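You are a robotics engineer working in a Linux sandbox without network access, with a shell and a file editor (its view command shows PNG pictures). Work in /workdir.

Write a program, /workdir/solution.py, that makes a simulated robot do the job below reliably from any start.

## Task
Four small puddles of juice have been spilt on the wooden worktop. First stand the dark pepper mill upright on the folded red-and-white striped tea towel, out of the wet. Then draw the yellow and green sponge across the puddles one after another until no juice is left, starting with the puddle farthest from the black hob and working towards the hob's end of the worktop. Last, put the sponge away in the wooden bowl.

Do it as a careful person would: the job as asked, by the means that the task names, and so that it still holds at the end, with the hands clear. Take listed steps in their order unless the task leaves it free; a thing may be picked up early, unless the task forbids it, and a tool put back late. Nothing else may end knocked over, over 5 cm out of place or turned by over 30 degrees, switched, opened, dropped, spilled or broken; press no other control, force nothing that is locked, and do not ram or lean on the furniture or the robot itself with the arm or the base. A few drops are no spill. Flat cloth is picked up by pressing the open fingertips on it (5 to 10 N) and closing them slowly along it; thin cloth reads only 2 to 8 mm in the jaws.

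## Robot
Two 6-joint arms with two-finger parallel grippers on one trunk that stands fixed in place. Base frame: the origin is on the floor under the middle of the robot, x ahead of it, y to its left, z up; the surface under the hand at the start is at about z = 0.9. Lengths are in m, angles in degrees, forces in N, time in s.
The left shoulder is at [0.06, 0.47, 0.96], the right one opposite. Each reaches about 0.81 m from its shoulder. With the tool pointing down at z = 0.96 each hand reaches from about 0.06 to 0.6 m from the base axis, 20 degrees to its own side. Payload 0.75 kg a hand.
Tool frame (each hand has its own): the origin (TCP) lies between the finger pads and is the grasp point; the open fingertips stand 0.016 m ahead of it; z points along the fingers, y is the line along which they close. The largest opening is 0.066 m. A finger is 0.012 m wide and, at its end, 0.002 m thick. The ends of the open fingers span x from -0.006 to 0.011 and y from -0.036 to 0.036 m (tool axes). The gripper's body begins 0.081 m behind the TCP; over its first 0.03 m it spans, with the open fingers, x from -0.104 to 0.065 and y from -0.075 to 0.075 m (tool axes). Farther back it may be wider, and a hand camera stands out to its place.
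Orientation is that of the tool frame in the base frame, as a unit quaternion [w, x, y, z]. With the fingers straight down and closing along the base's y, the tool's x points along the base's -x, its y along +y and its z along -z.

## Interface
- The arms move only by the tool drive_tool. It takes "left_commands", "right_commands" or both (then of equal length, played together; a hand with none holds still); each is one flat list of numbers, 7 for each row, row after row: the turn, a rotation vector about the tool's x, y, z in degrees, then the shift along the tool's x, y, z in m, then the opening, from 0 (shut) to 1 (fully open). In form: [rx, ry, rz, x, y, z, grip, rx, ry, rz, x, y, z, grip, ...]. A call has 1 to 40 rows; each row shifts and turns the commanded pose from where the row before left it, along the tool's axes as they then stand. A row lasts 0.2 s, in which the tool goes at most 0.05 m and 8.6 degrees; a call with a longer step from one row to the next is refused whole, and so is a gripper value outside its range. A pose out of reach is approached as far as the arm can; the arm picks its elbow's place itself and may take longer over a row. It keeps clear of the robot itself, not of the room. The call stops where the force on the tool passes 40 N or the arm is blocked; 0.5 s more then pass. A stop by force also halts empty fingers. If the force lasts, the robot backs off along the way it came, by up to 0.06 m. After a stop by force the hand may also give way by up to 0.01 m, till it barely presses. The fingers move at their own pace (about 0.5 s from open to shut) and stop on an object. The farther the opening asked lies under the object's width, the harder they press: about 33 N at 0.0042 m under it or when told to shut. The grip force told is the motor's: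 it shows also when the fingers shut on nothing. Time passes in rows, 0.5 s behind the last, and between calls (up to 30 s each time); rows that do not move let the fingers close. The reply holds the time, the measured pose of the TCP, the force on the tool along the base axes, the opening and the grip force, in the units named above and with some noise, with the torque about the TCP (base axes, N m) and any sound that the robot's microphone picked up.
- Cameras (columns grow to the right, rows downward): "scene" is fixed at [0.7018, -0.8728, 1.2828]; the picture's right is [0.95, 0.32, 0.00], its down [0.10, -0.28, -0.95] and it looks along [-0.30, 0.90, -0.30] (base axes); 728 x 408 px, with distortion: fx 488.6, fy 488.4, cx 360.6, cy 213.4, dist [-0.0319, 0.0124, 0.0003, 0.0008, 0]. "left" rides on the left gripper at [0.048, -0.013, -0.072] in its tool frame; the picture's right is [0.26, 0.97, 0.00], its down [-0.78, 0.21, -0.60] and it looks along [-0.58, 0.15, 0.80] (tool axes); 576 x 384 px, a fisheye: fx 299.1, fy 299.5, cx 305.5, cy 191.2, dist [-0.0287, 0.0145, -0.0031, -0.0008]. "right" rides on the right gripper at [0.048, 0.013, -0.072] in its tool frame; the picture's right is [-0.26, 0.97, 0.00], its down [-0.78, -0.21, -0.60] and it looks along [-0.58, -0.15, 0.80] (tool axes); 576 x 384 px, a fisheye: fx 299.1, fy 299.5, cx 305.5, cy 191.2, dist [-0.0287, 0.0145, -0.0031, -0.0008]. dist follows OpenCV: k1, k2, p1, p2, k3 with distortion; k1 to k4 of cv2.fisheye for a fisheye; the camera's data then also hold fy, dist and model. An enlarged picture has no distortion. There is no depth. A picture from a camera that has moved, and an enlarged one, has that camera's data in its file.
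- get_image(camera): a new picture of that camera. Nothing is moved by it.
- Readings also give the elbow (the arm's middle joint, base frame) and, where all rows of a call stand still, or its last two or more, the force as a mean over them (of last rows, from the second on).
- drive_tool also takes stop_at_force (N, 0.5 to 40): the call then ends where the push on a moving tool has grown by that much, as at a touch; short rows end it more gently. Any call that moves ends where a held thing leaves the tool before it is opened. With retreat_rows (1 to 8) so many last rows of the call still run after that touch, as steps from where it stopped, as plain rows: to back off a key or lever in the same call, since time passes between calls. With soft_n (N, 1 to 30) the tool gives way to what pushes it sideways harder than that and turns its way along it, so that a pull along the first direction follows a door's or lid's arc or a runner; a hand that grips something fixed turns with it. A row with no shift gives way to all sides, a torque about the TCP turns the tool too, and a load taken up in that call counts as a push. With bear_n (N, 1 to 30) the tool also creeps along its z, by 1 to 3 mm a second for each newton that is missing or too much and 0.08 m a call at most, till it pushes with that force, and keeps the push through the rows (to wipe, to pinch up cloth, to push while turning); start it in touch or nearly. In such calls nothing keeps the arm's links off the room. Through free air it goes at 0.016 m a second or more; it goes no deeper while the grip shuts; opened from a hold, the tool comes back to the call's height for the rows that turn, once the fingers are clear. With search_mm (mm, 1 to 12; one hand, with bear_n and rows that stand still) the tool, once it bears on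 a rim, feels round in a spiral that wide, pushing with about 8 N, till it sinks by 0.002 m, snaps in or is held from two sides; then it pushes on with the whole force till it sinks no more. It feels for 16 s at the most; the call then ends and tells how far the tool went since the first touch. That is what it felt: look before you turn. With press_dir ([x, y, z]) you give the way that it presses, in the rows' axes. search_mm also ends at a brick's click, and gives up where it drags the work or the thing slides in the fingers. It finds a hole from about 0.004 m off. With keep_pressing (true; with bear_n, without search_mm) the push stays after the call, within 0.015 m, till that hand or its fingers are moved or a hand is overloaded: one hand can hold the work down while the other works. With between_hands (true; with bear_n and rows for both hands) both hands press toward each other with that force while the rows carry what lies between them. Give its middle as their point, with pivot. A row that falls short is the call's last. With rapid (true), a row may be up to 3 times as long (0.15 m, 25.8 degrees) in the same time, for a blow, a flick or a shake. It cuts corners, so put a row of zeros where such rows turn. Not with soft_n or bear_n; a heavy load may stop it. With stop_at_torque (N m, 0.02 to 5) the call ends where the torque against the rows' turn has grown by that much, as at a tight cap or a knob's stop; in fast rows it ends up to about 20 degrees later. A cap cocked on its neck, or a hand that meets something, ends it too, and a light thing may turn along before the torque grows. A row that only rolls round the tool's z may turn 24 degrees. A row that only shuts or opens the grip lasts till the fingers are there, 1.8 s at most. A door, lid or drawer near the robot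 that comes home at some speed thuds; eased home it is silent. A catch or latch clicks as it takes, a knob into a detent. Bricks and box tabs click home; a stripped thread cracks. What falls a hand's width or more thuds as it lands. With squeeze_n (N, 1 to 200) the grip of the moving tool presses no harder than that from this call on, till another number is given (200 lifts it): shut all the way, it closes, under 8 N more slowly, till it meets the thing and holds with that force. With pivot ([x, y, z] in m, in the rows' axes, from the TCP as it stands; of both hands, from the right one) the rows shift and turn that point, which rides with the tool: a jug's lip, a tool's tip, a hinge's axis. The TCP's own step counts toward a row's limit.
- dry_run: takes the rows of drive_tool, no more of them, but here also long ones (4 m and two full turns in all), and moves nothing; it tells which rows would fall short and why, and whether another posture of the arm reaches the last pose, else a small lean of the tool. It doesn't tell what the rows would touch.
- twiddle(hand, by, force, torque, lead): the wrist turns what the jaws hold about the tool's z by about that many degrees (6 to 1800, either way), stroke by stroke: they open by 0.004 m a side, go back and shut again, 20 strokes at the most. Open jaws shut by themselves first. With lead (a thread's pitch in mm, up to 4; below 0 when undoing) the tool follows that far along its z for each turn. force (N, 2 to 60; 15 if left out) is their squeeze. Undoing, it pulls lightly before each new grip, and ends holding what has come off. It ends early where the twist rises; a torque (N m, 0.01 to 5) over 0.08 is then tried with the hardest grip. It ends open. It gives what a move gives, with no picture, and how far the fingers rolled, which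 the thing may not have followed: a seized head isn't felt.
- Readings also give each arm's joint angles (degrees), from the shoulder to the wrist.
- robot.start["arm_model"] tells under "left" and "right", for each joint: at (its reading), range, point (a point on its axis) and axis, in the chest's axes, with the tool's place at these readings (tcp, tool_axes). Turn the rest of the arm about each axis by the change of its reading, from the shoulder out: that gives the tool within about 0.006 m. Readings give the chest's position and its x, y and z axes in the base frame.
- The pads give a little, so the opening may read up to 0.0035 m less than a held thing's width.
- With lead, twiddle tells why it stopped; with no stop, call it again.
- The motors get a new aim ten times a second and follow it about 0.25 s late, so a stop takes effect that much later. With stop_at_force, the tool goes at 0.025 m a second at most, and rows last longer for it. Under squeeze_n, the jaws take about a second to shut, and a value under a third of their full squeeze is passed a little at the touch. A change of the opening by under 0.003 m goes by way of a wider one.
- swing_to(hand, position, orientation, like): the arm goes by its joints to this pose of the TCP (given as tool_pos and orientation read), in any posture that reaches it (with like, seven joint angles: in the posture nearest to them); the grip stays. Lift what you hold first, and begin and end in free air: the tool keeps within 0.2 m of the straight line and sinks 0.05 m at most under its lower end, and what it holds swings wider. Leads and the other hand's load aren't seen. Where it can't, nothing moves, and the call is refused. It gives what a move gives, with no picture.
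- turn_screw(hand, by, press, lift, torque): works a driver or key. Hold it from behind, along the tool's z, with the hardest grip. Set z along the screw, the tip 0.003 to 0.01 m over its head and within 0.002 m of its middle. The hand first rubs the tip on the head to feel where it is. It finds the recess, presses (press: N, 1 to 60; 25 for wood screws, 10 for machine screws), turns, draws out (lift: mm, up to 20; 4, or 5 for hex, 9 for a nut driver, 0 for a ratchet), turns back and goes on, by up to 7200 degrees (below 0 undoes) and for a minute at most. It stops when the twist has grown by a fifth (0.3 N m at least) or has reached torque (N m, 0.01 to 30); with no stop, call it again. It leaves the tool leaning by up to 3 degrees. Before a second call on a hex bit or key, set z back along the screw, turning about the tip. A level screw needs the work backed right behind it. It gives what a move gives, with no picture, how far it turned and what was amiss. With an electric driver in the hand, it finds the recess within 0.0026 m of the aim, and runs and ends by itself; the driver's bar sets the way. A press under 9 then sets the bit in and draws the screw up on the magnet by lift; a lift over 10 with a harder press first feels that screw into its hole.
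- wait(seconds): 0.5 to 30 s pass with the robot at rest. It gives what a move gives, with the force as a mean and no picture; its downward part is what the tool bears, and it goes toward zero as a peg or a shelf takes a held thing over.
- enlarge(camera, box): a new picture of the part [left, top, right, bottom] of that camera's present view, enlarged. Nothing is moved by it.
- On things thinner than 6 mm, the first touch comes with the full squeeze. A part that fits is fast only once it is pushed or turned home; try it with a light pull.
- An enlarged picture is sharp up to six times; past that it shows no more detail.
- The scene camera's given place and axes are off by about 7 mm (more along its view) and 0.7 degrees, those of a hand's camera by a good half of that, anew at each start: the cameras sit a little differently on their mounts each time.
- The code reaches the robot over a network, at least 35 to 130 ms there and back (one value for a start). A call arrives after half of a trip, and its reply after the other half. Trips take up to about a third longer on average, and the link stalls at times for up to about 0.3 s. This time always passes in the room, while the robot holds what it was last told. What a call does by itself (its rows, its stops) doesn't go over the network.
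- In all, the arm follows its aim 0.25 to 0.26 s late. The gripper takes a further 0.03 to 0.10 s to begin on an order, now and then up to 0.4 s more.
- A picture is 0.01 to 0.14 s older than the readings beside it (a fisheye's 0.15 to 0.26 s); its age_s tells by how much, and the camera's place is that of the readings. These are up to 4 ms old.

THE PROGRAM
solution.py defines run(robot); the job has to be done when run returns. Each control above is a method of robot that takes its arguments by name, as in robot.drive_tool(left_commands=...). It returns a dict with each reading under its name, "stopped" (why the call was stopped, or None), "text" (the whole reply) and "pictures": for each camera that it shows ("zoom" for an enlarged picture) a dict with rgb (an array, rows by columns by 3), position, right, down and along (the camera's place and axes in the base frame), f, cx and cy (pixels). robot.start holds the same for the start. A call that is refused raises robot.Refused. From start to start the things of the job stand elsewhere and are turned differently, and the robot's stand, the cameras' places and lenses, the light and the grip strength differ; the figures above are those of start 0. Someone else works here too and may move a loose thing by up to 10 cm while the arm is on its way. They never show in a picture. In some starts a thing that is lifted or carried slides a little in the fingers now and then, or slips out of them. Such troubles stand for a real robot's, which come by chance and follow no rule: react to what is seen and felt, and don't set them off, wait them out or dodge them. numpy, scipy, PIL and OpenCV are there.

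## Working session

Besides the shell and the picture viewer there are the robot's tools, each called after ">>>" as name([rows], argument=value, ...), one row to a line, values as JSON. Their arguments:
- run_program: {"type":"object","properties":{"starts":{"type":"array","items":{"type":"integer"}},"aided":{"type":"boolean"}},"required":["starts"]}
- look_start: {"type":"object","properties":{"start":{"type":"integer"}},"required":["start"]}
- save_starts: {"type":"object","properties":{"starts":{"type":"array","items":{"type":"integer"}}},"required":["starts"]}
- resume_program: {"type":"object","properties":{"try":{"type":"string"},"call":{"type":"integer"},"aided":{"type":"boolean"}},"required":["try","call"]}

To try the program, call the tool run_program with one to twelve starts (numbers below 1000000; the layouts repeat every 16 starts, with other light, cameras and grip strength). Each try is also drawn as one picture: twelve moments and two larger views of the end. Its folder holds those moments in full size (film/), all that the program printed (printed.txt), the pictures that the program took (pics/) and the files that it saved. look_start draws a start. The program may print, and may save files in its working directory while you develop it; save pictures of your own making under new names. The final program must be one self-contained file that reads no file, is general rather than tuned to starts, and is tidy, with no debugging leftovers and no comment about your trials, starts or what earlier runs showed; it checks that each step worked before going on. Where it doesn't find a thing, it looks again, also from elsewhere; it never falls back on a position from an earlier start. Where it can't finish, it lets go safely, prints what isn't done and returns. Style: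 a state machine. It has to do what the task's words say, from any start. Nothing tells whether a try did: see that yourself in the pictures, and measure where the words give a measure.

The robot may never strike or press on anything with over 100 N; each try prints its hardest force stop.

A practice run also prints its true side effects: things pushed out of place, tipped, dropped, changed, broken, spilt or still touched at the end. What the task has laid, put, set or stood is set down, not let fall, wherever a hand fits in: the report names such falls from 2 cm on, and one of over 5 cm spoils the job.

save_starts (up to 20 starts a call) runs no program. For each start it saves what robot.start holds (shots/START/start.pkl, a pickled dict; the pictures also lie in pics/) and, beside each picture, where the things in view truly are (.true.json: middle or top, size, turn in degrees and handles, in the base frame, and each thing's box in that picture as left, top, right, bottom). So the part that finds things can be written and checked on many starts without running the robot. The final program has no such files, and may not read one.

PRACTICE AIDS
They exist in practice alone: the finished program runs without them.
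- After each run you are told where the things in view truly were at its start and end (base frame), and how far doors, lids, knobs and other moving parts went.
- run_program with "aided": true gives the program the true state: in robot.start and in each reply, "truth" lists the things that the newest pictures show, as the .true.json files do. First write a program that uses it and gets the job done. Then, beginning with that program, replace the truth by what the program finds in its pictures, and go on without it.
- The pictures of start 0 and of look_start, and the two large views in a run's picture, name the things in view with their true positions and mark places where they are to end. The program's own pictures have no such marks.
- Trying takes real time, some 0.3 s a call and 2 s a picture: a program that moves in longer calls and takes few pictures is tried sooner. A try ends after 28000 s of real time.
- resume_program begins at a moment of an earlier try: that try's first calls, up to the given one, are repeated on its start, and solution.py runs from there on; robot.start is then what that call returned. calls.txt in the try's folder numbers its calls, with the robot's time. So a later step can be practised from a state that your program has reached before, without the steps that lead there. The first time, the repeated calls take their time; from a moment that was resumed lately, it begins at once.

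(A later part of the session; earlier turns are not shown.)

```bash
cd /workdir && w/brief.sh 019
```

```text
#### 019_start116: Done.|
2:SURVEY mill.73 towel.66 s.92 bowl.83 27:A_MILL mill.66 30:GRIP_MILL mill.9 dz-2.0 took0.0557/33.4 38:CARRY_MILL towel.59 43:PLACE_MILL 56:CHECK_MILL towel.32 mill.61 59:A_SP plan1.938r s.97 62:SHOVE_SP s.95 s.98 72:A_SP plan0.352r s.99 74:GRIP_SP s.95 dz0.65 took0.0474/5.1 W[0,0] W[0,0] W[0,0] W[0,0] 128:STOW_SP bowl.89 bowl.85 ov0.951 145:CHECK_SP bowl.64 green6816 149:INSPECT towel.48 mill.71 153:FINISH cpu119.1
#### 019_start118: Done.|
2:SURVEY mill.58 towel.53 s.79 bowl.75 27:A_MILL mill.35 30:GRIP_MILL mill.92 dz0.06 took0.0556/32.6 36:CARRY_MILL towel.57 41:PLACE_MILL 53:CHECK_MILL towel.32 mill.59 56:A_SP plan2.551l s.73 59:SHOVE_SP s.74 s.62 69:A_SP plan0.414r s.9 72:GRIP_SP s.92 dz0.94 took0.0526/5.5 W[0,0] W[0,0] W[0,0] W[0,0] 126:STOW_SP bowl.88 bowl.86 ov0.983 144:CHECK_SP bowl.72 green5836 148:INSPECT towel.37 mill.62 152:FINISH cpu125.5
#### 019_start120: carry_mill: the tea towel is not to be seen|carry_mill: the tea towel is not to be seen|carry_mill: the tea towel is not to be seen|carry_mill: the tea towel is not to be seen|carry_mill: the tea towel is not to be seen|carry_mill: the tea towel is not to be seen|carry_mill: the tea towel is not to be seen|carry_mill: the tea towel is not to be seen|carry_mill: the tea towel is not to be seen|carr
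2:SURVEY mill.76 towel.62 s.92 bowl.83 27:A_MILL mill.66 30:GRIP_MILL mill.94 dz-1.2 took0.0565/33.8 36:CARRY_MILL towel.57 towel.42 towel.08 towel.1 towel.12 55:RECOVER 55:CARRY_MILL towel.09 towel.11 towel.14 66:RECOVER 66:CARRY_MILL towel.09 towel.12 towel.15 77:RECOVER 77:CARRY_MILL towel.08 towel.1 towel.14 88:RECOVER 88:CARRY_MILL towel.09 towel.1 towel.14 99:RECOVER 99:CARRY_MILL towel.1 towel.12 towel.15 110:RECOVER 110:CARRY_MILL towel.09 towel.11 towel.13 121:RECOVER 121:CARRY_MILL towel.1 towel.1 towel.15 132:RECOVER 132:CARRY_MILL towel.09 towel.1 towel.14 143:RECOVER 143:CARRY_MILL towel.09 towel.1 towel.13 154:RECOVER 154:CARRY_MILL towel.08 towel.11 towel.14 165:RECOVER 165:CARRY_MILL towel.09 towel.09 towel.13 176:RECOVER 176:CARRY_MILL towel.09 towel.09 towel.11 187:RECOVER 187:CARRY_MILL towel.08 towel.09 towel.12 198:RECOVER 198:CARRY_MILL towel.08 towel.1 towel.13 209:RECOVER 209:CARRY_MILL towel.07 towel.09 towel.12 220:RECOVER 220:CARRY_MILL towel.07 towel.09 towel.13 231:RECOVER 231:CARRY_MILL towel.07 towel.1 towel.14 242:RECOVER 242:CARRY_MILL towel.08 towel.1 towel.13 253:RECOVER 253:CARRY_MILL towel.07 towel.1 towel.13 264:RECOVER 264:CARRY_MILL towel.08 towel.11 towel.13 275:RECOVER 275:CARRY_MILL towel.08 towel.09 towel.12 286:RECOVER 286:CARRY_MILL towel.07 towel.08 towel.12 297:RECOVER 297:CARRY_MILL towel.08 towel.09 towel.12 308:RECOVER 308:GIVE_UP cpu422.4
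#### 019_start121: Done.|
2:SURVEY mill.71 towel.63 s.89 bowl.87 27:A_MILL mill.57 30:GRIP_MILL mill.96 dz-1.6 took0.0565/33.1 36:CARRY_MILL towel.58 41:PLACE_MILL 53:CHECK_MILL towel.42 mill.66 56:A_SP plan1.562r s.98 59:SHOVE_SP s.95 s.94 69:A_SP plan0.560r s.9 71:GRIP_SP s.89 dz-0.3 took0.0505/5.1 W[0,0] W[0,0] W[0,0] W[0] 124:STOW_SP bowl.89 bowl.89 ov0.863 141:CHECK_SP bowl.51 green9536 145:INSPECT towel.37 mill.71 149:FINISH cpu120.8
```

```bash
cd /workdir; ls; ls runs | tail -8; wc -l src/*; ls runs/019_start120; cat w/brief.sh
```

```text
__pycache__
pics
runs
shots
solution.py
src
start0
w
018_start104
018_start105
018_start106
018_start107
019_start116
019_start118
019_start120
019_start121
   20 src/00_head.py
  134 src/10_geometry.py
  111 src/20_view.py
  127 src/30_worktop.py
  328 src/40_arm.py
  249 src/50_find.py
  175 src/55_plan.py
  439 src/60_job.py
 1583 total
calls.txt
film
film.png
log.pkl
notes.txt
pics
printed.txt
solution.py
#!/bin/bash
# brief.sh RUNPREFIX : compact account of runs
for d in /workdir/runs/$1*; do echo "#### $(basename $d): $(tr '\n' '|' < $d/printed.txt | cut -c1-400)"
python3 - $d <<'P'
import sys,re
out=[]
for l in open(sys.argv[1]+'/notes.txt'):
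    m=re.match(r'\[(\d+)\] (.*)',l)
    if not m: out.append(l.strip()[:100]); continue
    c,t=m.groups();w=t.split()
    if not w: continue
    if w[0]=='==':
        if w[1]!='choose': out.append(f'{c}:{w[1].upper()}')
    elif w[0]=='find': out.append(f"{w[1] if w[1] not in('pepper','tea') else w[2]}q{w[-1]}")
    elif w[0]=='STOPPED':
        if 'left the tool' not in t: out.append('STOP('+t[-70:-38].strip()+')')
    elif w[0]=='at': out.append('dz'+t.strip(']').split()[-1][:4])
    elif w[0]=='took': out.append(f'took{w[1]}/{w[2]}')
    elif w[0]=='left': out.append(t.replace(' ',''))
    elif w[0] in('plan','stroke','overlap','green','cpu'): out.append(w[0]+w[1][:5]+(w[2][0] if w[0]=='plan' else ''))
    elif w[0]=='anchor': out.append('ANCHOR-REFUSED')
t=' '.join(out);t=re.sub(r'\d+:WIPE \d+:CHECK_PUDDLE left','W',t);t=re.sub(r'(\d+:APPROACH_SPONGE \d+:RECOVER ){3,}','...LOOP ',t);t=t.replace('APPROACH_','A_').replace('SPONGE','SP').replace('sponge','s').replace('overlap','ov').replace('q0.','.');print(t[:1500])
P
done
```

```bash
cd /workdir; cat src/00_head* src/10_geometry* src/20_view*
```

```text
"""Stand the pepper mill on the tea towel, wipe up the juice and put the sponge in the bowl."""
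from collections import Counter
from contextlib import suppress
from functools import cached_property
from itertools import combinations, product
from typing import Callable, NamedTuple

import cv2
import numpy as np
from scipy.ndimage import binary_fill_holes
from scipy.optimize import least_squares
from scipy.spatial import KDTree
from scipy.spatial.transform import Rotation

UP = np.array([0.0, 0.0, 1.0])
TOP = 0.9                                       # height of the worktop
WORK_CENTRE, WORK_REACH = (0.5, 0.0), (0.35, 0.66)  # the part of it that the arms can get at

ROW_TIME, OPENING = 0.2, 0.066

# ---------------------------------------------------------------- geometry

def unit(v):
    return v / np.linalg.norm(v, axis=-1, keepdims=True)


def level(angle):
    """The level unit vector with that heading (degrees)."""
    return np.array([np.cos(np.radians(angle)), np.sin(np.radians(angle)), 0.0])


def heading_of(v):
    return float(np.degrees(np.arctan2(v[1], v[0])))


def wrapped(angle, period=360.0):
    return (angle + period / 2) % period - period / 2


def span(a, b):
    """The level distance between two points."""
    return float(np.hypot(a[0] - b[0], a[1] - b[1]))


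def at_height(point, z):
    return np.array([point[0], point[1], z], float)


def turn(vector):
    return Rotation.from_rotvec(vector).as_matrix()


def turn_of(matrix):
    return Rotation.from_matrix(matrix).as_rotvec()


class Pose(NamedTuple):
    p: np.ndarray
    R: np.ndarray

    @staticmethod
    def aimed(point, heading, tilt):
        """A tool pose: jaws level, fingers leaning by tilt from straight down toward heading."""
        axes = Rotation.from_euler("ZY", [heading, 180 - tilt], degrees=True).as_matrix()
        return Pose(np.array(point, float), axes)

    @property
    def heading(self):
        return heading_of(np.cross(self.R[:, 1], UP))

    @property
    def tilt(self):
        return float(np.degrees(np.arctan2(self.R[:, 2] @ level(self.heading), -self.R[2, 2])))

    def drawn_back(self, back, up):
        return self.shifted(up * UP - back * level(self.heading))

    def __matmul__(self, other):
        return Pose(self.p + self.R @ other.p, self.R @ other.R)

    def inverse(self):
        return Pose(-self.R.T @ self.p, self.R.T)

    def place(self, points):
        return np.asarray(points, float) @ self.R.T + self.p

    def local(self, points):
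        return (points - self.p) @ self.R

    def shifted(self, shift):
        return Pose(self.p + shift, self.R)

    def toward(self, other, share):
        return Pose(self.p + share * (other.p - self.p),
                    self.R @ turn(share * turn_of(self.R.T @ other.R)))

    def apart(self, other):
        """Distance (m) and angle (degrees) to another pose."""
        angle = np.degrees(np.linalg.norm(turn_of(self.R.T @ other.R)))
        return float(np.linalg.norm(other.p - self.p)), float(angle)


class Chain:
    """An arm with a turning base, shoulder, elbow and a three-joint wrist."""

    def __init__(self, model, chest):
        points = np.array(model["point"], float)
        self.shoulder = points[1] + chest
        self.upper = np.linalg.norm(points[3] - points[1])
        self.fore = np.linalg.norm(points[5] - points[3])
        self.hand = np.linalg.norm(model["tcp"] - points[5])

    def wrist(self, pose):
        return pose.p - self.hand * pose.R[:, 2]

    def stretch(self, pose):
        return float(np.linalg.norm(self.wrist(pose) - self.shoulder))

    def drawn_in(self, pose, stretch):
        """The pose, moved toward the shoulder if it stretches the arm farther than this."""
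        return pose.shifted(max(self.stretch(pose) - stretch, 0) * unit(self.shoulder - self.wrist(pose)))

    def posture(self, pose):
        """Angles (rad), axes and pivots of the six joints that give this tool pose."""
        wrist = self.wrist(pose)
        line = wrist - self.shoulder
        a, b = self.upper, self.fore
        c = np.clip(np.linalg.norm(line), 0.02, a + b - 1e-6)
        yaw = np.arctan2(line[1], line[0])
        out = level(np.degrees(yaw))
        across = np.cross(UP, out)
        rise = np.arctan2(line[2], line @ out) + np.arccos((a * a + c * c - b * b) / (2 * a * c))
        elbow = self.shoulder + a * (np.cos(rise) * out + np.sin(rise) * UP)
        forearm, fingers = unit(wrist - elbow), pose.R[:, 2]
        hinge = unit(np.cross(forearm, fingers))

        def about(axis, u, v):
            return np.arctan2(np.cross(u, v) @ axis, u @ v)

        angles = np.array([yaw, np.pi / 2 - rise, np.arccos((c * c - a * a - b * b) / (2 * a * b)),
                           about(forearm, across, hinge), about(hinge, forearm, fingers),
                           about(fingers, hinge, pose.R[:, 1])])
        axes = np.array([UP, across, across, forearm, hinge, fingers])
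        return angles, axes, np.array([self.shoulder, self.shoulder, elbow, wrist, wrist, wrist])

    def bent(self, pose, change, posture=None):
        """The tool pose after the joints have turned by change (rad)."""
        _, axes, pivots = posture or self.posture(pose)
        p, R = pose
        for step, pivot in zip(turn(axes * change[:, None])[::-1], pivots[::-1]):
            p, R = pivot + step @ (p - pivot), step @ R
        return Pose(p, R)


# ---------------------------------------------------------------- pictures

class View:
    """A picture with its lens and the camera's pose, as given and as corrected."""

    def __init__(self, picture):
        self.rgb = np.ascontiguousarray(picture["rgb"])
        u, _, v = np.linalg.svd(np.array([picture[k] for k in ("right", "down", "along")], float).T)
        self.given = self.pose = Pose(np.array(picture["position"], float), u @ v)
        self.focal = np.array([picture["f"], picture.get("fy", picture["f"])])
        self.centre = np.array([picture["cx"], picture["cy"]])
        self.fisheye = picture.get("model") == "fisheye"
        self.dist = np.array(picture.get("dist", [0.0] * 5), float)
        self.blind = np.zeros(self.rgb.shape[:2], bool)
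        smooth = cv2.GaussianBlur(self.rgb.astype(np.float32), (0, 0), 0.8) + 1.0
        self.red, self.green, self.blue = cv2.split(smooth)

    def lens(self, points):
        """Pixels of points given in the camera's frame; far outside for those it cannot see."""
        x, y, z = np.moveaxis(points, -1, 0)
        k = self.dist
        if self.fisheye:
            radius = np.hypot(x, y) + 1e-9
            angle = np.arctan2(radius, z)
            t = angle * angle
            scale = angle * (1 + t * (k[0] + t * (k[1] + t * (k[2] + t * k[3])))) / radius
            x, y, seen = x * scale, y * scale, angle < 1.3
        else:
            depth = np.maximum(z, 1e-3)
            x, y = x / depth, y / depth
            seen = (z > 1e-3) & (x * x + y * y < 2)
            t = np.minimum(x * x + y * y, 2)
            scale = 1 + t * (k[0] + t * (k[1] + t * k[4]))
            x, y = (x * scale + 2 * k[2] * x * y + k[3] * (t + 2 * x * x),
                    y * scale + 2 * k[3] * x * y + k[2] * (t + 2 * y * y))
        return np.where(seen[..., None], np.stack([x, y], -1) * self.focal + self.centre, -1e3)

    def pixels(self, points):
        return self.lens(self.pose.local(points))

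    def sample(self, image, points, outside=0.0):
        """Values of an image of this picture's size at the pixels of points (rows x columns x 3)."""
        where = self.pixels(points).astype(np.float32)
        parts = [cv2.remap(image.astype(np.float32), where[i:i + 30000], None, cv2.INTER_LINEAR,
                           borderMode=cv2.BORDER_CONSTANT, borderValue=outside)
                 for i in range(0, len(where), 30000)]
        return np.concatenate(parts)

    def sees(self, points):
        return self.sample(~self.blind, points) > 0.99

    def hide(self, points, radii):
        """Disregard what lies behind these balls."""
        mask = self.blind.astype(np.uint8)
        sizes = radii / np.linalg.norm(points - self.pose.p, axis=1) * self.focal[0]
        for (u, v), size in zip(self.pixels(points).tolist(), sizes):
            cv2.circle(mask, (round(u), round(v)), int(min(size, 400)), 1, -1)
        self.blind = mask > 0

    def box(self, point, radius):
        """The part of the picture that shows this much around a point."""
        rows, columns = self.blind.shape
        half = radius / np.linalg.norm(point - self.pose.p) * self.focal[0] * np.array([1, rows / columns])
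        half = np.minimum(half, [columns / 2, rows / 2])
        middle = np.clip(self.pixels(point), half, [columns, rows] - half)
        return np.r_[middle - half, middle + half].astype(int).tolist()

    def wood(self):
        r, g, b = self.red, self.green, self.blue
        return (r > 130) & (g > 0.5 * r) & (g < 0.97 * r) & (b < g - 4) & (b > 0.25 * r) & ~self.blind

    @cached_property
    def tones(self):
        """Log of red, green and blue over those of the wood, which takes out light and colour cast."""
        wood = self.wood()
        if wood.sum() < 500:
            wood = ~self.blind
        return [np.log(channel / np.median(channel[wood])) for channel in (self.red, self.green, self.blue)]


def blur(image, sigma):
    return cv2.GaussianBlur(image.astype(np.float32), (0, 0), sigma)


def disc(radius):
    return cv2.getStructuringElement(cv2.MORPH_ELLIPSE, (2 * radius + 1, 2 * radius + 1))


def grown(mask, radius):
    return cv2.dilate(mask.astype(np.uint8), disc(radius)) > 0


def shrunk(mask, radius):
    return cv2.erode(mask.astype(np.uint8), disc(radius)) > 0


def blobs(mask, least):
    """The connected parts of a mask with at least so many pixels, the largest first."""
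    count, labels, stats, _ = cv2.connectedComponentsWithStats(mask.astype(np.uint8))
    order = sorted(range(1, count), key=lambda i: -stats[i, cv2.CC_STAT_AREA])
    return [labels == i for i in order if stats[i, cv2.CC_STAT_AREA] >= least]


def plane(centre, reach, step, z):
    """A square grid of points on a level plane."""
    half_x, half_y = np.broadcast_to(reach, 2)
    x, y = np.meshgrid(centre[0] + np.arange(-half_x, half_x + step / 2, step),
                       centre[1] + np.arange(-half_y, half_y + step / 2, step), indexing="ij")
    return np.stack([x, y, np.full_like(x, z)], -1)
```

```bash
cd /workdir; cat src/30_* src/40_*
```

```text
# ---------------------------------------------------------------- the worktop's grain as a map

class Worktop:
    """A top-down mosaic of the wood grain. A picture that is laid on it gives its camera's true pose."""

    STEP = 0.0015
    PATCH = 16

    def __init__(self):
        self.points = plane(WORK_CENTRE, WORK_REACH, self.STEP, TOP)
        self.total = np.zeros(self.points.shape[:2], np.float32)
        self.count = np.zeros_like(self.total)

    def grain(self, view):
        """The picture's grain as seen from above, evened out in contrast, and where it holds."""
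        distance = np.linalg.norm(self.points - view.pose.p, axis=-1)
        sharp = distance ** 2 / max(view.pose.p[2] - TOP, 1e-3) / view.focal[0] < 0.006
        layers = np.dstack([np.log(view.green + view.blue), shrunk(view.wood(), 3)])
        shade, wood = cv2.split(view.sample(layers, self.points))
        valid = ((wood > 0.99) & sharp).astype(np.float32)

        def mean(image, sigma):
            return blur(image * valid, sigma) / (blur(valid, sigma) + 1e-6)

        detail = (mean(shade, 0.8) - mean(shade, 5)) * valid
        return np.tanh(detail / (1.5 * np.sqrt(mean(detail ** 2, 8)) + 0.0045)), valid

    def matches(self, first, second, search):
        """Places of patches of the first grain, their places in the second, and each match's weight."""
        (a, valid_a), (b, valid_b) = first, second
        half, side = self.PATCH, 2 * self.PATCH + 1
        shared = cv2.blur(valid_a * valid_b, (side, side))
        energy = cv2.boxFilter(b * b, -1, (side, side), normalize=False)
        edge, found = half + search, []
        for i, j in np.argwhere(shared[edge:-edge:half, edge:-edge:half] > 0.7) * half + edge:
            patch = a[i - half:i + half + 1, j - half:j + half + 1]
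            own = (patch * patch).sum() + 1e-6
            score = cv2.matchTemplate(b[i - edge:i + edge + 1, j - edge:j + edge + 1], patch, cv2.TM_CCORR)
            near = energy[i - search:i + search + 1, j - search:j + search + 1]
            score /= np.sqrt(own * np.maximum(0.3 * own, near))
            u, v = np.unravel_index(score.argmax(), score.shape)
            if score[u, v] < 0.55 or min(u, v) == 0 or max(u, v) == 2 * search:
                continue
            q = score[u - 1:u + 2, v - 1:v + 2]
            skew = (q[0, 2] + q[2, 0] - q[0, 0] - q[2, 2]) / 4
            curve = np.array([[2 * q[1, 1] - q[0, 1] - q[2, 1], skew], [skew, 2 * q[1, 1] - q[1, 0] - q[1, 2]]])
            if np.linalg.eigvalsh(curve)[0] < 0.003:
                continue
            fine = np.linalg.solve(curve, [(q[2, 1] - q[0, 1]) / 2, (q[1, 2] - q[1, 0]) / 2])
            if np.abs(fine).max() < 1.5:
                shift = np.append(fine + [u - search, v - search], 0) * self.STEP
                weight = np.linalg.cholesky(curve / (1.05 - q[1, 1])).T / self.STEP
                found.append((self.points[i, j], self.points[i, j] + shift, weight))
        return found

    @staticmethod
    def adjust(poses, priors, pairs, slack):
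        """Move the cameras till matched rays meet on the worktop. Returns the poses and each one's support.

        priors holds (pose, spread in m, spread in rad) for each camera, and pairs holds
        (camera, other camera, ray, other ray, weight) with the rays in the cameras' frames.
        """
        count = len(poses)
        if not pairs:
            return poses, np.zeros(count, int)
        one, two, ray_one, ray_two, weight = (np.array(column) for column in zip(*pairs))
        p, R = np.array([pose.p for pose in poses]), np.array([pose.R for pose in poses])
        prior_p, prior_R = (np.array([prior[0][k] for prior in priors]) for k in (0, 1))
        firmness = np.repeat([prior[1:] for prior in priors], 3).astype(float) ** -2
        slots = np.hstack([one[:, None] * 6 + np.arange(6), two[:, None] * 6 + np.arange(6)])

        def landing(index, rays):
            ray = np.einsum("nij,nj->ni", R[index], rays)
            ray *= ((TOP - p[index, 2]) / ray[:, 2])[:, None]
            slide = np.eye(3)[:2] - (ray[:, :2] / ray[:, 2:])[:, :, None] * UP
            swing = np.cross(np.eye(3), ray[:, None]).transpose(0, 2, 1)
            return (p[index] + ray)[:, :2], np.concatenate([slide, slide @ swing], 2)

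        for widening in np.maximum(1, np.linspace(4, -1.5, 15)):
            (a, slope_a), (b, slope_b) = landing(one, ray_one), landing(two, ray_two)
            miss = np.einsum("nij,nj->ni", weight, a - b)
            size = np.linalg.norm(miss, axis=1)
            trust = (1 + (size / (slack * widening)) ** 2) ** -2 / slack ** 2
            slope = weight @ np.concatenate([slope_a, -slope_b], 2)
            normal = np.diag(firmness)
            pull = firmness * np.hstack([p - prior_p, turn_of(R @ prior_R.transpose(0, 2, 1))]).ravel()
            np.add.at(normal, (slots[:, :, None], slots[:, None]), np.einsum("n,nki,nkj->nij", trust, slope, slope))
            np.add.at(pull, slots, np.einsum("n,nki,nk->ni", trust, slope, miss))
            step = -np.linalg.solve(normal, pull).reshape(count, 6)
            p, R = p + step[:, :3], turn(step[:, 3:]) @ R
        good = size < 0.6
        support = np.bincount(np.r_[one[good], two[good]], minlength=count)
        return [Pose(*pose) for pose in zip(p, R)], support

    def join(self, views):
        """Make the poses of overlapping views agree with one another. Returns each view's support."""
        priors = [(view.given, 0.008, 0.06 if view.fisheye else 0.012) for view in views]
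        for search, slack in ((30, 3.0), (14, 1.2), (5, 0.5)):
            grains = [self.grain(view) for view in views]
            pairs = [(i, j, views[i].pose.local(a), views[j].pose.local(b), weight)
                     for i, j in combinations(range(len(views)), 2)
                     for a, b, weight in self.matches(grains[i], grains[j], search)]
            poses, support = self.adjust([view.pose for view in views], priors, pairs, slack)
            for view, pose in zip(views, poses):
                view.pose = pose
        return support

    def add(self, view):
        grain, valid = self.grain(view)
        self.total += grain
        self.count += valid

    def locate(self, view):
        """Correct a view's roughly known pose against the mosaic. Returns whether that worked."""
        mosaic = self.total / np.maximum(self.count, 1), (self.count > 0).astype(np.float32)
        above, guess = Pose(UP * (TOP + 1), np.eye(3)), view.pose
        priors = [(guess, 0.003, 0.012), (above, 1e-7, 1e-7)]
        for search, slack in ((10, 1.0), (4, 0.4)):
            pairs = [(0, 1, view.pose.local(a), above.local(b), weight)
                     for a, b, weight in self.matches(self.grain(view), mosaic, search)]
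            (view.pose, _), support = self.adjust([view.pose, above], priors, pairs, slack)
        found = support[0] >= max(12, 0.6 * len(pairs))
        if not found:
            view.pose = guess
        return found


# ---------------------------------------------------------------- arms

class Setback(Exception):
    """A step did not work out."""


def wires(*lines):
    """Points along these lines in the tool's frame and along their mirror images in the other finger."""
    points = np.concatenate([np.linspace(a, b, 5) for line in lines for a, b in zip(line, line[1:])])
    return np.concatenate([points, points * [1, -1, 1]])


class Arm:
    """One arm, driven in true poses: its reading errors are calibrated and its friction is led."""

    TIPS = np.array([[0.0095, -0.0328, 0.016], [0.0095, 0.0328, 0.016]])  # corners the camera sees
    HAND = wires([(0.011, 0.036, 0.016), (0.02, 0.06, -0.04), (0.025, 0.072, -0.081), (0.025, 0, -0.081)],
                 [(-0.006, 0.036, 0.016), (-0.025, 0.05, -0.06), (-0.025, 0.072, -0.081), (-0.025, 0, -0.081)],
                 [(0.025, 0.072, -0.081), (0.025, 0.072, -0.111), (0.03, 0.03, -0.12), (0.03, 0.03, -0.2)],
                 [(0.03, 0.01, -0.1), (0.065, 0.02, -0.095), (0.065, 0.02, -0.075)],
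                 [(-0.025, 0.025, -0.11), (-0.13, 0.025, -0.09)])
    LINK_RADIUS = 0.03
    LONGEST = 0.596     # from shoulder to wrist
    ERROR_SPREAD = np.array([0.02, 0.006, 0.006, 0.06, 0.02, 0.015] + [0.005] * 3 + [0.007] * 3)

    def __init__(self, robot, name):
        self.robot, self.name = robot, name
        self.side = 1 if name == "left" else -1
        self.chain = Chain(robot.start["arm_model"][name], np.array(robot.start["chest position"]))
        self.note(robot.start)
        self.given_mount = self.reading.inverse() @ View(robot.start["pictures"][name]).given
        self.errors = np.zeros(12)      # joint offsets, then shift and turn of the camera on its mount
        self.drift = np.zeros(3)        # what the last picture showed beyond them
        self.samples = []               # (pose read, its posture, the camera's true pose)
        self.tip_rays = self.fingers = None
        self.grip, self.load = 1.0, 0.0
        self.held = self.hold = None    # the shape in the fingers, and its pose in the tool's frame
        self.anchor()

    def note(self, reply):
        w, x, y, z = reply[self.name + "_orientation"]
        self.reading = Pose(np.array(reply[self.name + "_tool_pos"]), Rotation.from_quat([x, y, z, w]).as_matrix())
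        self.gap = reply[self.name + "_finger_gap"]
        self.squeeze = reply[self.name + "_grasp_force"]
        self.joints = reply[self.name + "_joint angles"]

    def anchor(self):
        """Make the commanded pose a known one, since the rows of drive_tool only add to it."""
        for _ in range(4):
            self.aim, posture = self.reading, self.chain.posture(self.reading)
            self.lag = self.trailing(posture, self.aim, 0)
            self.command = self.chain.bent(self.aim, -self.lag, posture)
            x, y, z, w = Rotation.from_matrix(self.command.R).as_quat().tolist()
            try:
                reply = self.robot.swing_to(hand=self.name, position=self.command.p.tolist(),
                                            orientation=[w, x, y, z], like=self.joints)
            except self.robot.Refused:
                dbg("anchor refused")
                return
            self.note(reply)
            if not reply["stopped"]:
                return

    # -- calibration

    def mount(self, errors):
        return Pose(self.given_mount.p + errors[6:9], turn(errors[9:]) @ self.given_mount.R)

    def true(self, reading):
        return self.chain.bent(reading, self.errors[:6]).shifted(self.drift)

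    def as_read(self, pose):
        return self.chain.bent(pose.shifted(-self.drift), -self.errors[:6])

    @property
    def pose(self):
        return self.true(self.reading)

    def learn_fingers(self, views):
        """Find the open fingers, which stay dark in all pictures, and the corners of their tips."""
        light = blur(np.max([view.rgb.max(2) for view in views], 0), 0.6)
        self.fingers = grown(light < 0.55 * np.percentile(light, 90), 3)
        fine, rays = cv2.resize(light, None, fx=4, fy=4), []
        for tip in self.TIPS:
            u, v = views[0].lens(self.given_mount.local(tip)).astype(int)
            window = fine[4 * (v - 40):4 * (v + 45), 4 * (u - 45):4 * (u + 45)]
            rows, columns = np.nonzero(blobs(window < np.percentile(window, [4, 90]).mean(), 1)[0])
            best = np.argmax(-0.6 * np.sign(tip[1]) * columns - rows)
            rays.append([u - 45.375 + columns[best] / 4, v - 40.375 + rows[best] / 4])
        self.tip_rays = views[0].lens, np.array(rays)

    def add_sample(self, view):
        reading = view.given @ self.given_mount.inverse()
        self.samples.append((reading, self.chain.posture(reading), view))

    def misfit(self, errors, placed=lambda pose: pose):
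        """How badly these errors explain the cameras' true poses and the fingertips' pixels."""
        mount = self.mount(errors)
        lens, tips = self.tip_rays
        parts = [errors / self.ERROR_SPREAD, (lens(mount.local(self.TIPS)) - tips).ravel() / 1.2]
        for reading, posture, view in self.samples:
            model, seen = self.chain.bent(reading, errors[:6], posture) @ mount, placed(view.pose)
            parts += [(seen.p - model.p) / 0.001, turn_of(seen.R @ model.R.T) / 0.003]
        return np.concatenate(parts)

    def snap(self):
        """A picture from this hand, posed by the calibration."""
        view = View(self.robot.get_image(camera=self.name)["pictures"][self.name])
        view.pose = self.true(view.given @ self.given_mount.inverse()) @ self.mount(self.errors)
        if self.fingers is not None:
            view.blind = self.fingers
        return view

    def look(self, worktop):
        """A picture from this hand, posed by the wood grain where it can be; that renews the calibration."""
        view = self.snap()
        if worktop.locate(view):
            self.add_sample(view)
            self.errors = least_squares(self.misfit, self.errors, loss="soft_l1", max_nfev=4).x
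            model = self.chain.bent(self.samples[-1][0], self.errors[:6])
            self.drift = (view.pose @ self.mount(self.errors).inverse()).p - model.p
        return view

    # -- room to move

    def body(self, pose):
        """Balls that outline the arm and what it holds: their middles and radii."""
        shoulder, _, elbow, wrist = self.chain.posture(pose)[2][:4]
        links = np.concatenate([np.linspace(shoulder, elbow, 10), np.linspace(elbow, wrist, 10)])
        points = [links, pose.place(self.HAND)]
        if self.held:
            points.append((pose @ self.hold).place(stack((*self.held.size[:3], 0.0))))
        points = np.concatenate(points)
        return points, self.LINK_RADIUS * (np.arange(len(points)) < len(links))

    def strain(self, pose):
        """0 in an easy posture, 1 at the edge of the reach or of a joint, or near a straight wrist."""
        stretch = self.chain.stretch(pose)
        roll, bend, twist = np.degrees(np.abs(self.chain.posture(pose)[0][3:]))
        return max(0.0, (stretch - 0.53) / 0.058, (0.25 - stretch) / 0.07,
                   (30 - bend) / 17, (bend - 105) / 15, (roll - 95) / 45, (twist - 120) / 40)

    def risk(self, pose, things):
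        """The strain, or if that is worse the nearness to things: 1 at a finger's width."""
        points, radii = self.body(pose)
        room = min((thing.clearance(points) - radii).min() for thing in things) if things else 1.0
        return max(self.strain(pose), (0.022 - room) / 0.012)

    def eased(self, pose):
        """The pose, steepened and drawn in as far as an easy posture asks for."""
        inward = -level(heading_of(self.chain.wrist(pose) - self.chain.shoulder))
        options = [Pose.aimed(pose.p + back * inward, pose.heading, max(pose.tilt - steeper, 0))
                   for back, steeper in sorted(product(np.arange(0, 0.25, 0.015), range(0, 40, 6)),
                                               key=lambda change: change[0] + 0.003 * change[1])]
        return next((option for option in options if self.strain(option) < 0.75), pose)

    def route(self, goal, things):
        """The lowest way to a pose that keeps clear of things and of awkward postures."""
        start = self.true(self.aim)
        allowed = max(1.0, self.risk(start, things), self.risk(goal, things))

        def raised(pose, z):
            return self.eased(Pose.aimed(at_height(pose.p, max(z, pose.p[2])), pose.heading, min(pose.tilt, 35)))

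        def excess(way):
            return sum(max(0.0, self.risk(a.toward(b, share), things) - allowed - 0.05)
                       for a, b in zip([start] + way, way) for share in np.linspace(0, 1, 14))

        ways = [[goal]] + [[raised(start, z), raised(goal, z), goal] for z in (0.97, 1.01, 1.06, 1.11, 1.17)]
        return min(ways, key=excess)

    # -- motion

    def trailing(self, posture, pose, direction, share=1.0):
        """How far the joints rest from their commands (rad) after turning in these directions."""
        _, axes, pivots = posture
        out = np.cross(axes[1], UP)
        elbow, wrist, tool = (np.array([pivots[2], pivots[3], pose.p]) - pivots[0]) @ out
        weight = 0.5 * elbow + 0.5 * wrist + (0.3 + 2.0 * self.load) * tool
        sag = np.array([0, 0.35 + 2.0 * weight, 0.54 + self.load, 0, self.load, 0])
        friction = np.array([0.2, 0.35 + 1.8 * weight, 0.6, 0.4, 0.35, 0.35])
        return np.radians(sag - direction * friction * share)

    def send(self, commands, **options):
        """Drive through commanded poses. Returns whether nothing stopped the arm."""
        rows, last = [], self.command
        for command in commands:
            distance, angle = last.apart(command)
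            count = int(max(distance / 0.048, angle / 8.2)) + 1
            for part in [last.toward(command, (i + 1) / count) for i in range(count)]:
                step = last.inverse() @ part
                rows.append([*np.degrees(turn_of(step.R)).tolist(), *step.p.tolist(), float(self.grip)])
                last = part
        self.command = last
        for first in range(0, len(rows), 40):
            flat = [number for row in rows[first:first + 40] for number in row]
            reply = self.robot.drive_tool(**{self.name + "_commands": flat}, **options)
            self.note(reply)
            if reply["stopped"] or "out of reach" in reply["text"]:
                self.anchor()
                return False
        return True

    def follow(self, path, pause=0, **options):
        """Drive through true poses, one a row, leading each joint by what it will trail."""
        angles, commands = self.chain.posture(self.aim)[0], []
        for pose in path:
            self.aim = self.chain.drawn_in(self.as_read(pose), self.LONGEST)
            posture = self.chain.posture(self.aim)
            step, angles = posture[0] - angles, posture[0]
            moving = np.clip(np.abs(step) / np.radians(0.12), 0, 1)
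            self.lag += moving * (self.trailing(posture, self.aim, np.sign(step)) - self.lag)
            commands.append(self.chain.bent(self.aim, -self.lag, posture))
        return self.send(commands + commands[-1:] * pause, **options)

    def line(self, poses, speed):
        """Poses, one a row, on straight lines through these, easing into and out of each."""
        path, last = [], self.true(self.aim)
        for pose in poses:
            distance, angle = last.apart(pose)
            count = int(max(distance, angle * 0.004) / (speed * ROW_TIME)) + 2
            shares = np.arange(1, count + 1) / count
            path += [last.toward(pose, s - 0.09 * np.sin(2 * np.pi * s)) for s in shares]
            last = pose
        return path

    def move(self, *poses, speed=0.12, pause=0):
        """Go through these poses. Friction alone can stop a stretched arm, so it is tried once more, slowly."""
        for pose in poses:
            for pace in (speed, speed / 2):
                arrived = self.follow(self.line([pose], pace), pause * (pose is poses[-1]))
                if self.held and not self.gripping:
                    raise Setback(f"the {self.held.name} slipped out of the fingers")
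                if arrived:
                    break
            else:
                raise Setback(f"the {self.name} arm was stopped")

    def set_down(self, pose, deepest=0.024):
        """Sink in small steps from just above this pose till what is held stands. Returns whether it does."""
        offsets = []
        for depth in np.arange(-0.018, deepest, 0.003):
            self.move(pose.shifted(-depth * UP), speed=0.04)
            offsets.append(self.pose.p[2] - pose.p[2] + depth)
            dbg("down", depth, offsets[-1])
            if offsets[-1] > min(offsets) + 0.0045:
                return True
        return False

    def settle(self, pose, within=(0.003, 0.001, 0.003), rounds=6):
        """In free air, correct the hand till it is this near the pose (along, across, up)."""
        frame = np.array([level(pose.heading), pose.R[:, 1], UP])
        for _ in range(rounds):
            if np.all(np.abs(frame @ (self.pose.p - pose.p)) <= within):
                return True
            self.aim = self.as_read(pose)
            posture, now = self.chain.posture(self.aim), self.chain.posture(self.reading)[0]
            short, self.lag = posture[0] - now, now - self.chain.posture(self.command)[0]
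            edge = self.trailing(posture, self.aim, np.sign(short), 0.8)
            stuck = (np.abs(short) > np.radians(0.05)) & (short * (self.lag - edge) > 0)
            self.lag[stuck] = edge[stuck]
            self.send([self.chain.bent(self.aim, -self.lag, posture)] * 2)
        return bool(np.all(np.abs(frame @ (self.pose.p - pose.p)) <= within))

    def set_grip(self, opening, **options):
        self.grip = opening / OPENING
        for _ in range(4):
            if self.send([self.command], **options):
                break

    @property
    def gripping(self):
        return self.squeeze > 2.0 and self.gap > 0.025

    def take(self, thing, squeeze, load):
        """Close on a thing with this force. Returns whether it is held."""
        self.set_grip(0.0, squeeze_n=squeeze)
        self.send([self.command] * 3)
        dbg("took", self.gap, self.squeeze)
        if self.gripping:
            thing = thing._replace(yaw=self.pose.heading + wrapped(thing.yaw - self.pose.heading, 180))
            self.held, self.hold, self.load = thing.shape, self.pose.inverse() @ thing.pose, load
        return self.gripping

    def carried(self):
        """Where the held thing is."""
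        foot = self.pose @ self.hold
        return Sighting(self.held, foot.p, heading_of(foot.R[:, 0]))

    def let_go(self):
        self.held, self.load = None, 0.0
        if self.grip < 1:
            self.set_grip(OPENING)


def calibrate(arms, worktop, views, others):
    """Fit both arms' errors to overlapping pictures, and lay those down as the worktop's map."""
    for arm in arms:
        arm.learn_fingers(views[arm])
        for view in views[arm]:
            view.blind = arm.fingers
    everything = [view for arm in arms for view in views[arm]] + others
    joined = [view for view, support in zip(everything, worktop.join(everything)) if support >= 30]
    for arm in arms:
        arm.samples = []
        for view in views[arm]:
            if view in joined:
                arm.add_sample(view)
    if min(len(arm.samples) for arm in arms) < 3:
        return False

    def placing(x):
        """The joined pictures may still lie shifted, turned and scaled on the worktop as a whole."""
        middle, R = at_height(WORK_CENTRE, TOP), turn(x[2] * UP)
        return lambda pose: Pose(middle + [x[0], x[1], 0] + (1 + x[3]) * R @ (pose.p - middle), R @ pose.R)

    def misfit(x):
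        return np.concatenate([arm.misfit(errors, placing(x)) for arm, errors in zip(arms, x[4:].reshape(-1, 12))])

    fit = least_squares(misfit, np.zeros(4 + 12 * len(arms)), loss="soft_l1", x_scale=0.01).x
    for arm, errors in zip(arms, fit[4:].reshape(-1, 12)):
        arm.errors = errors
    for view in joined:
        view.pose = placing(fit)(view.pose)
        worktop.add(view)
    return True
```

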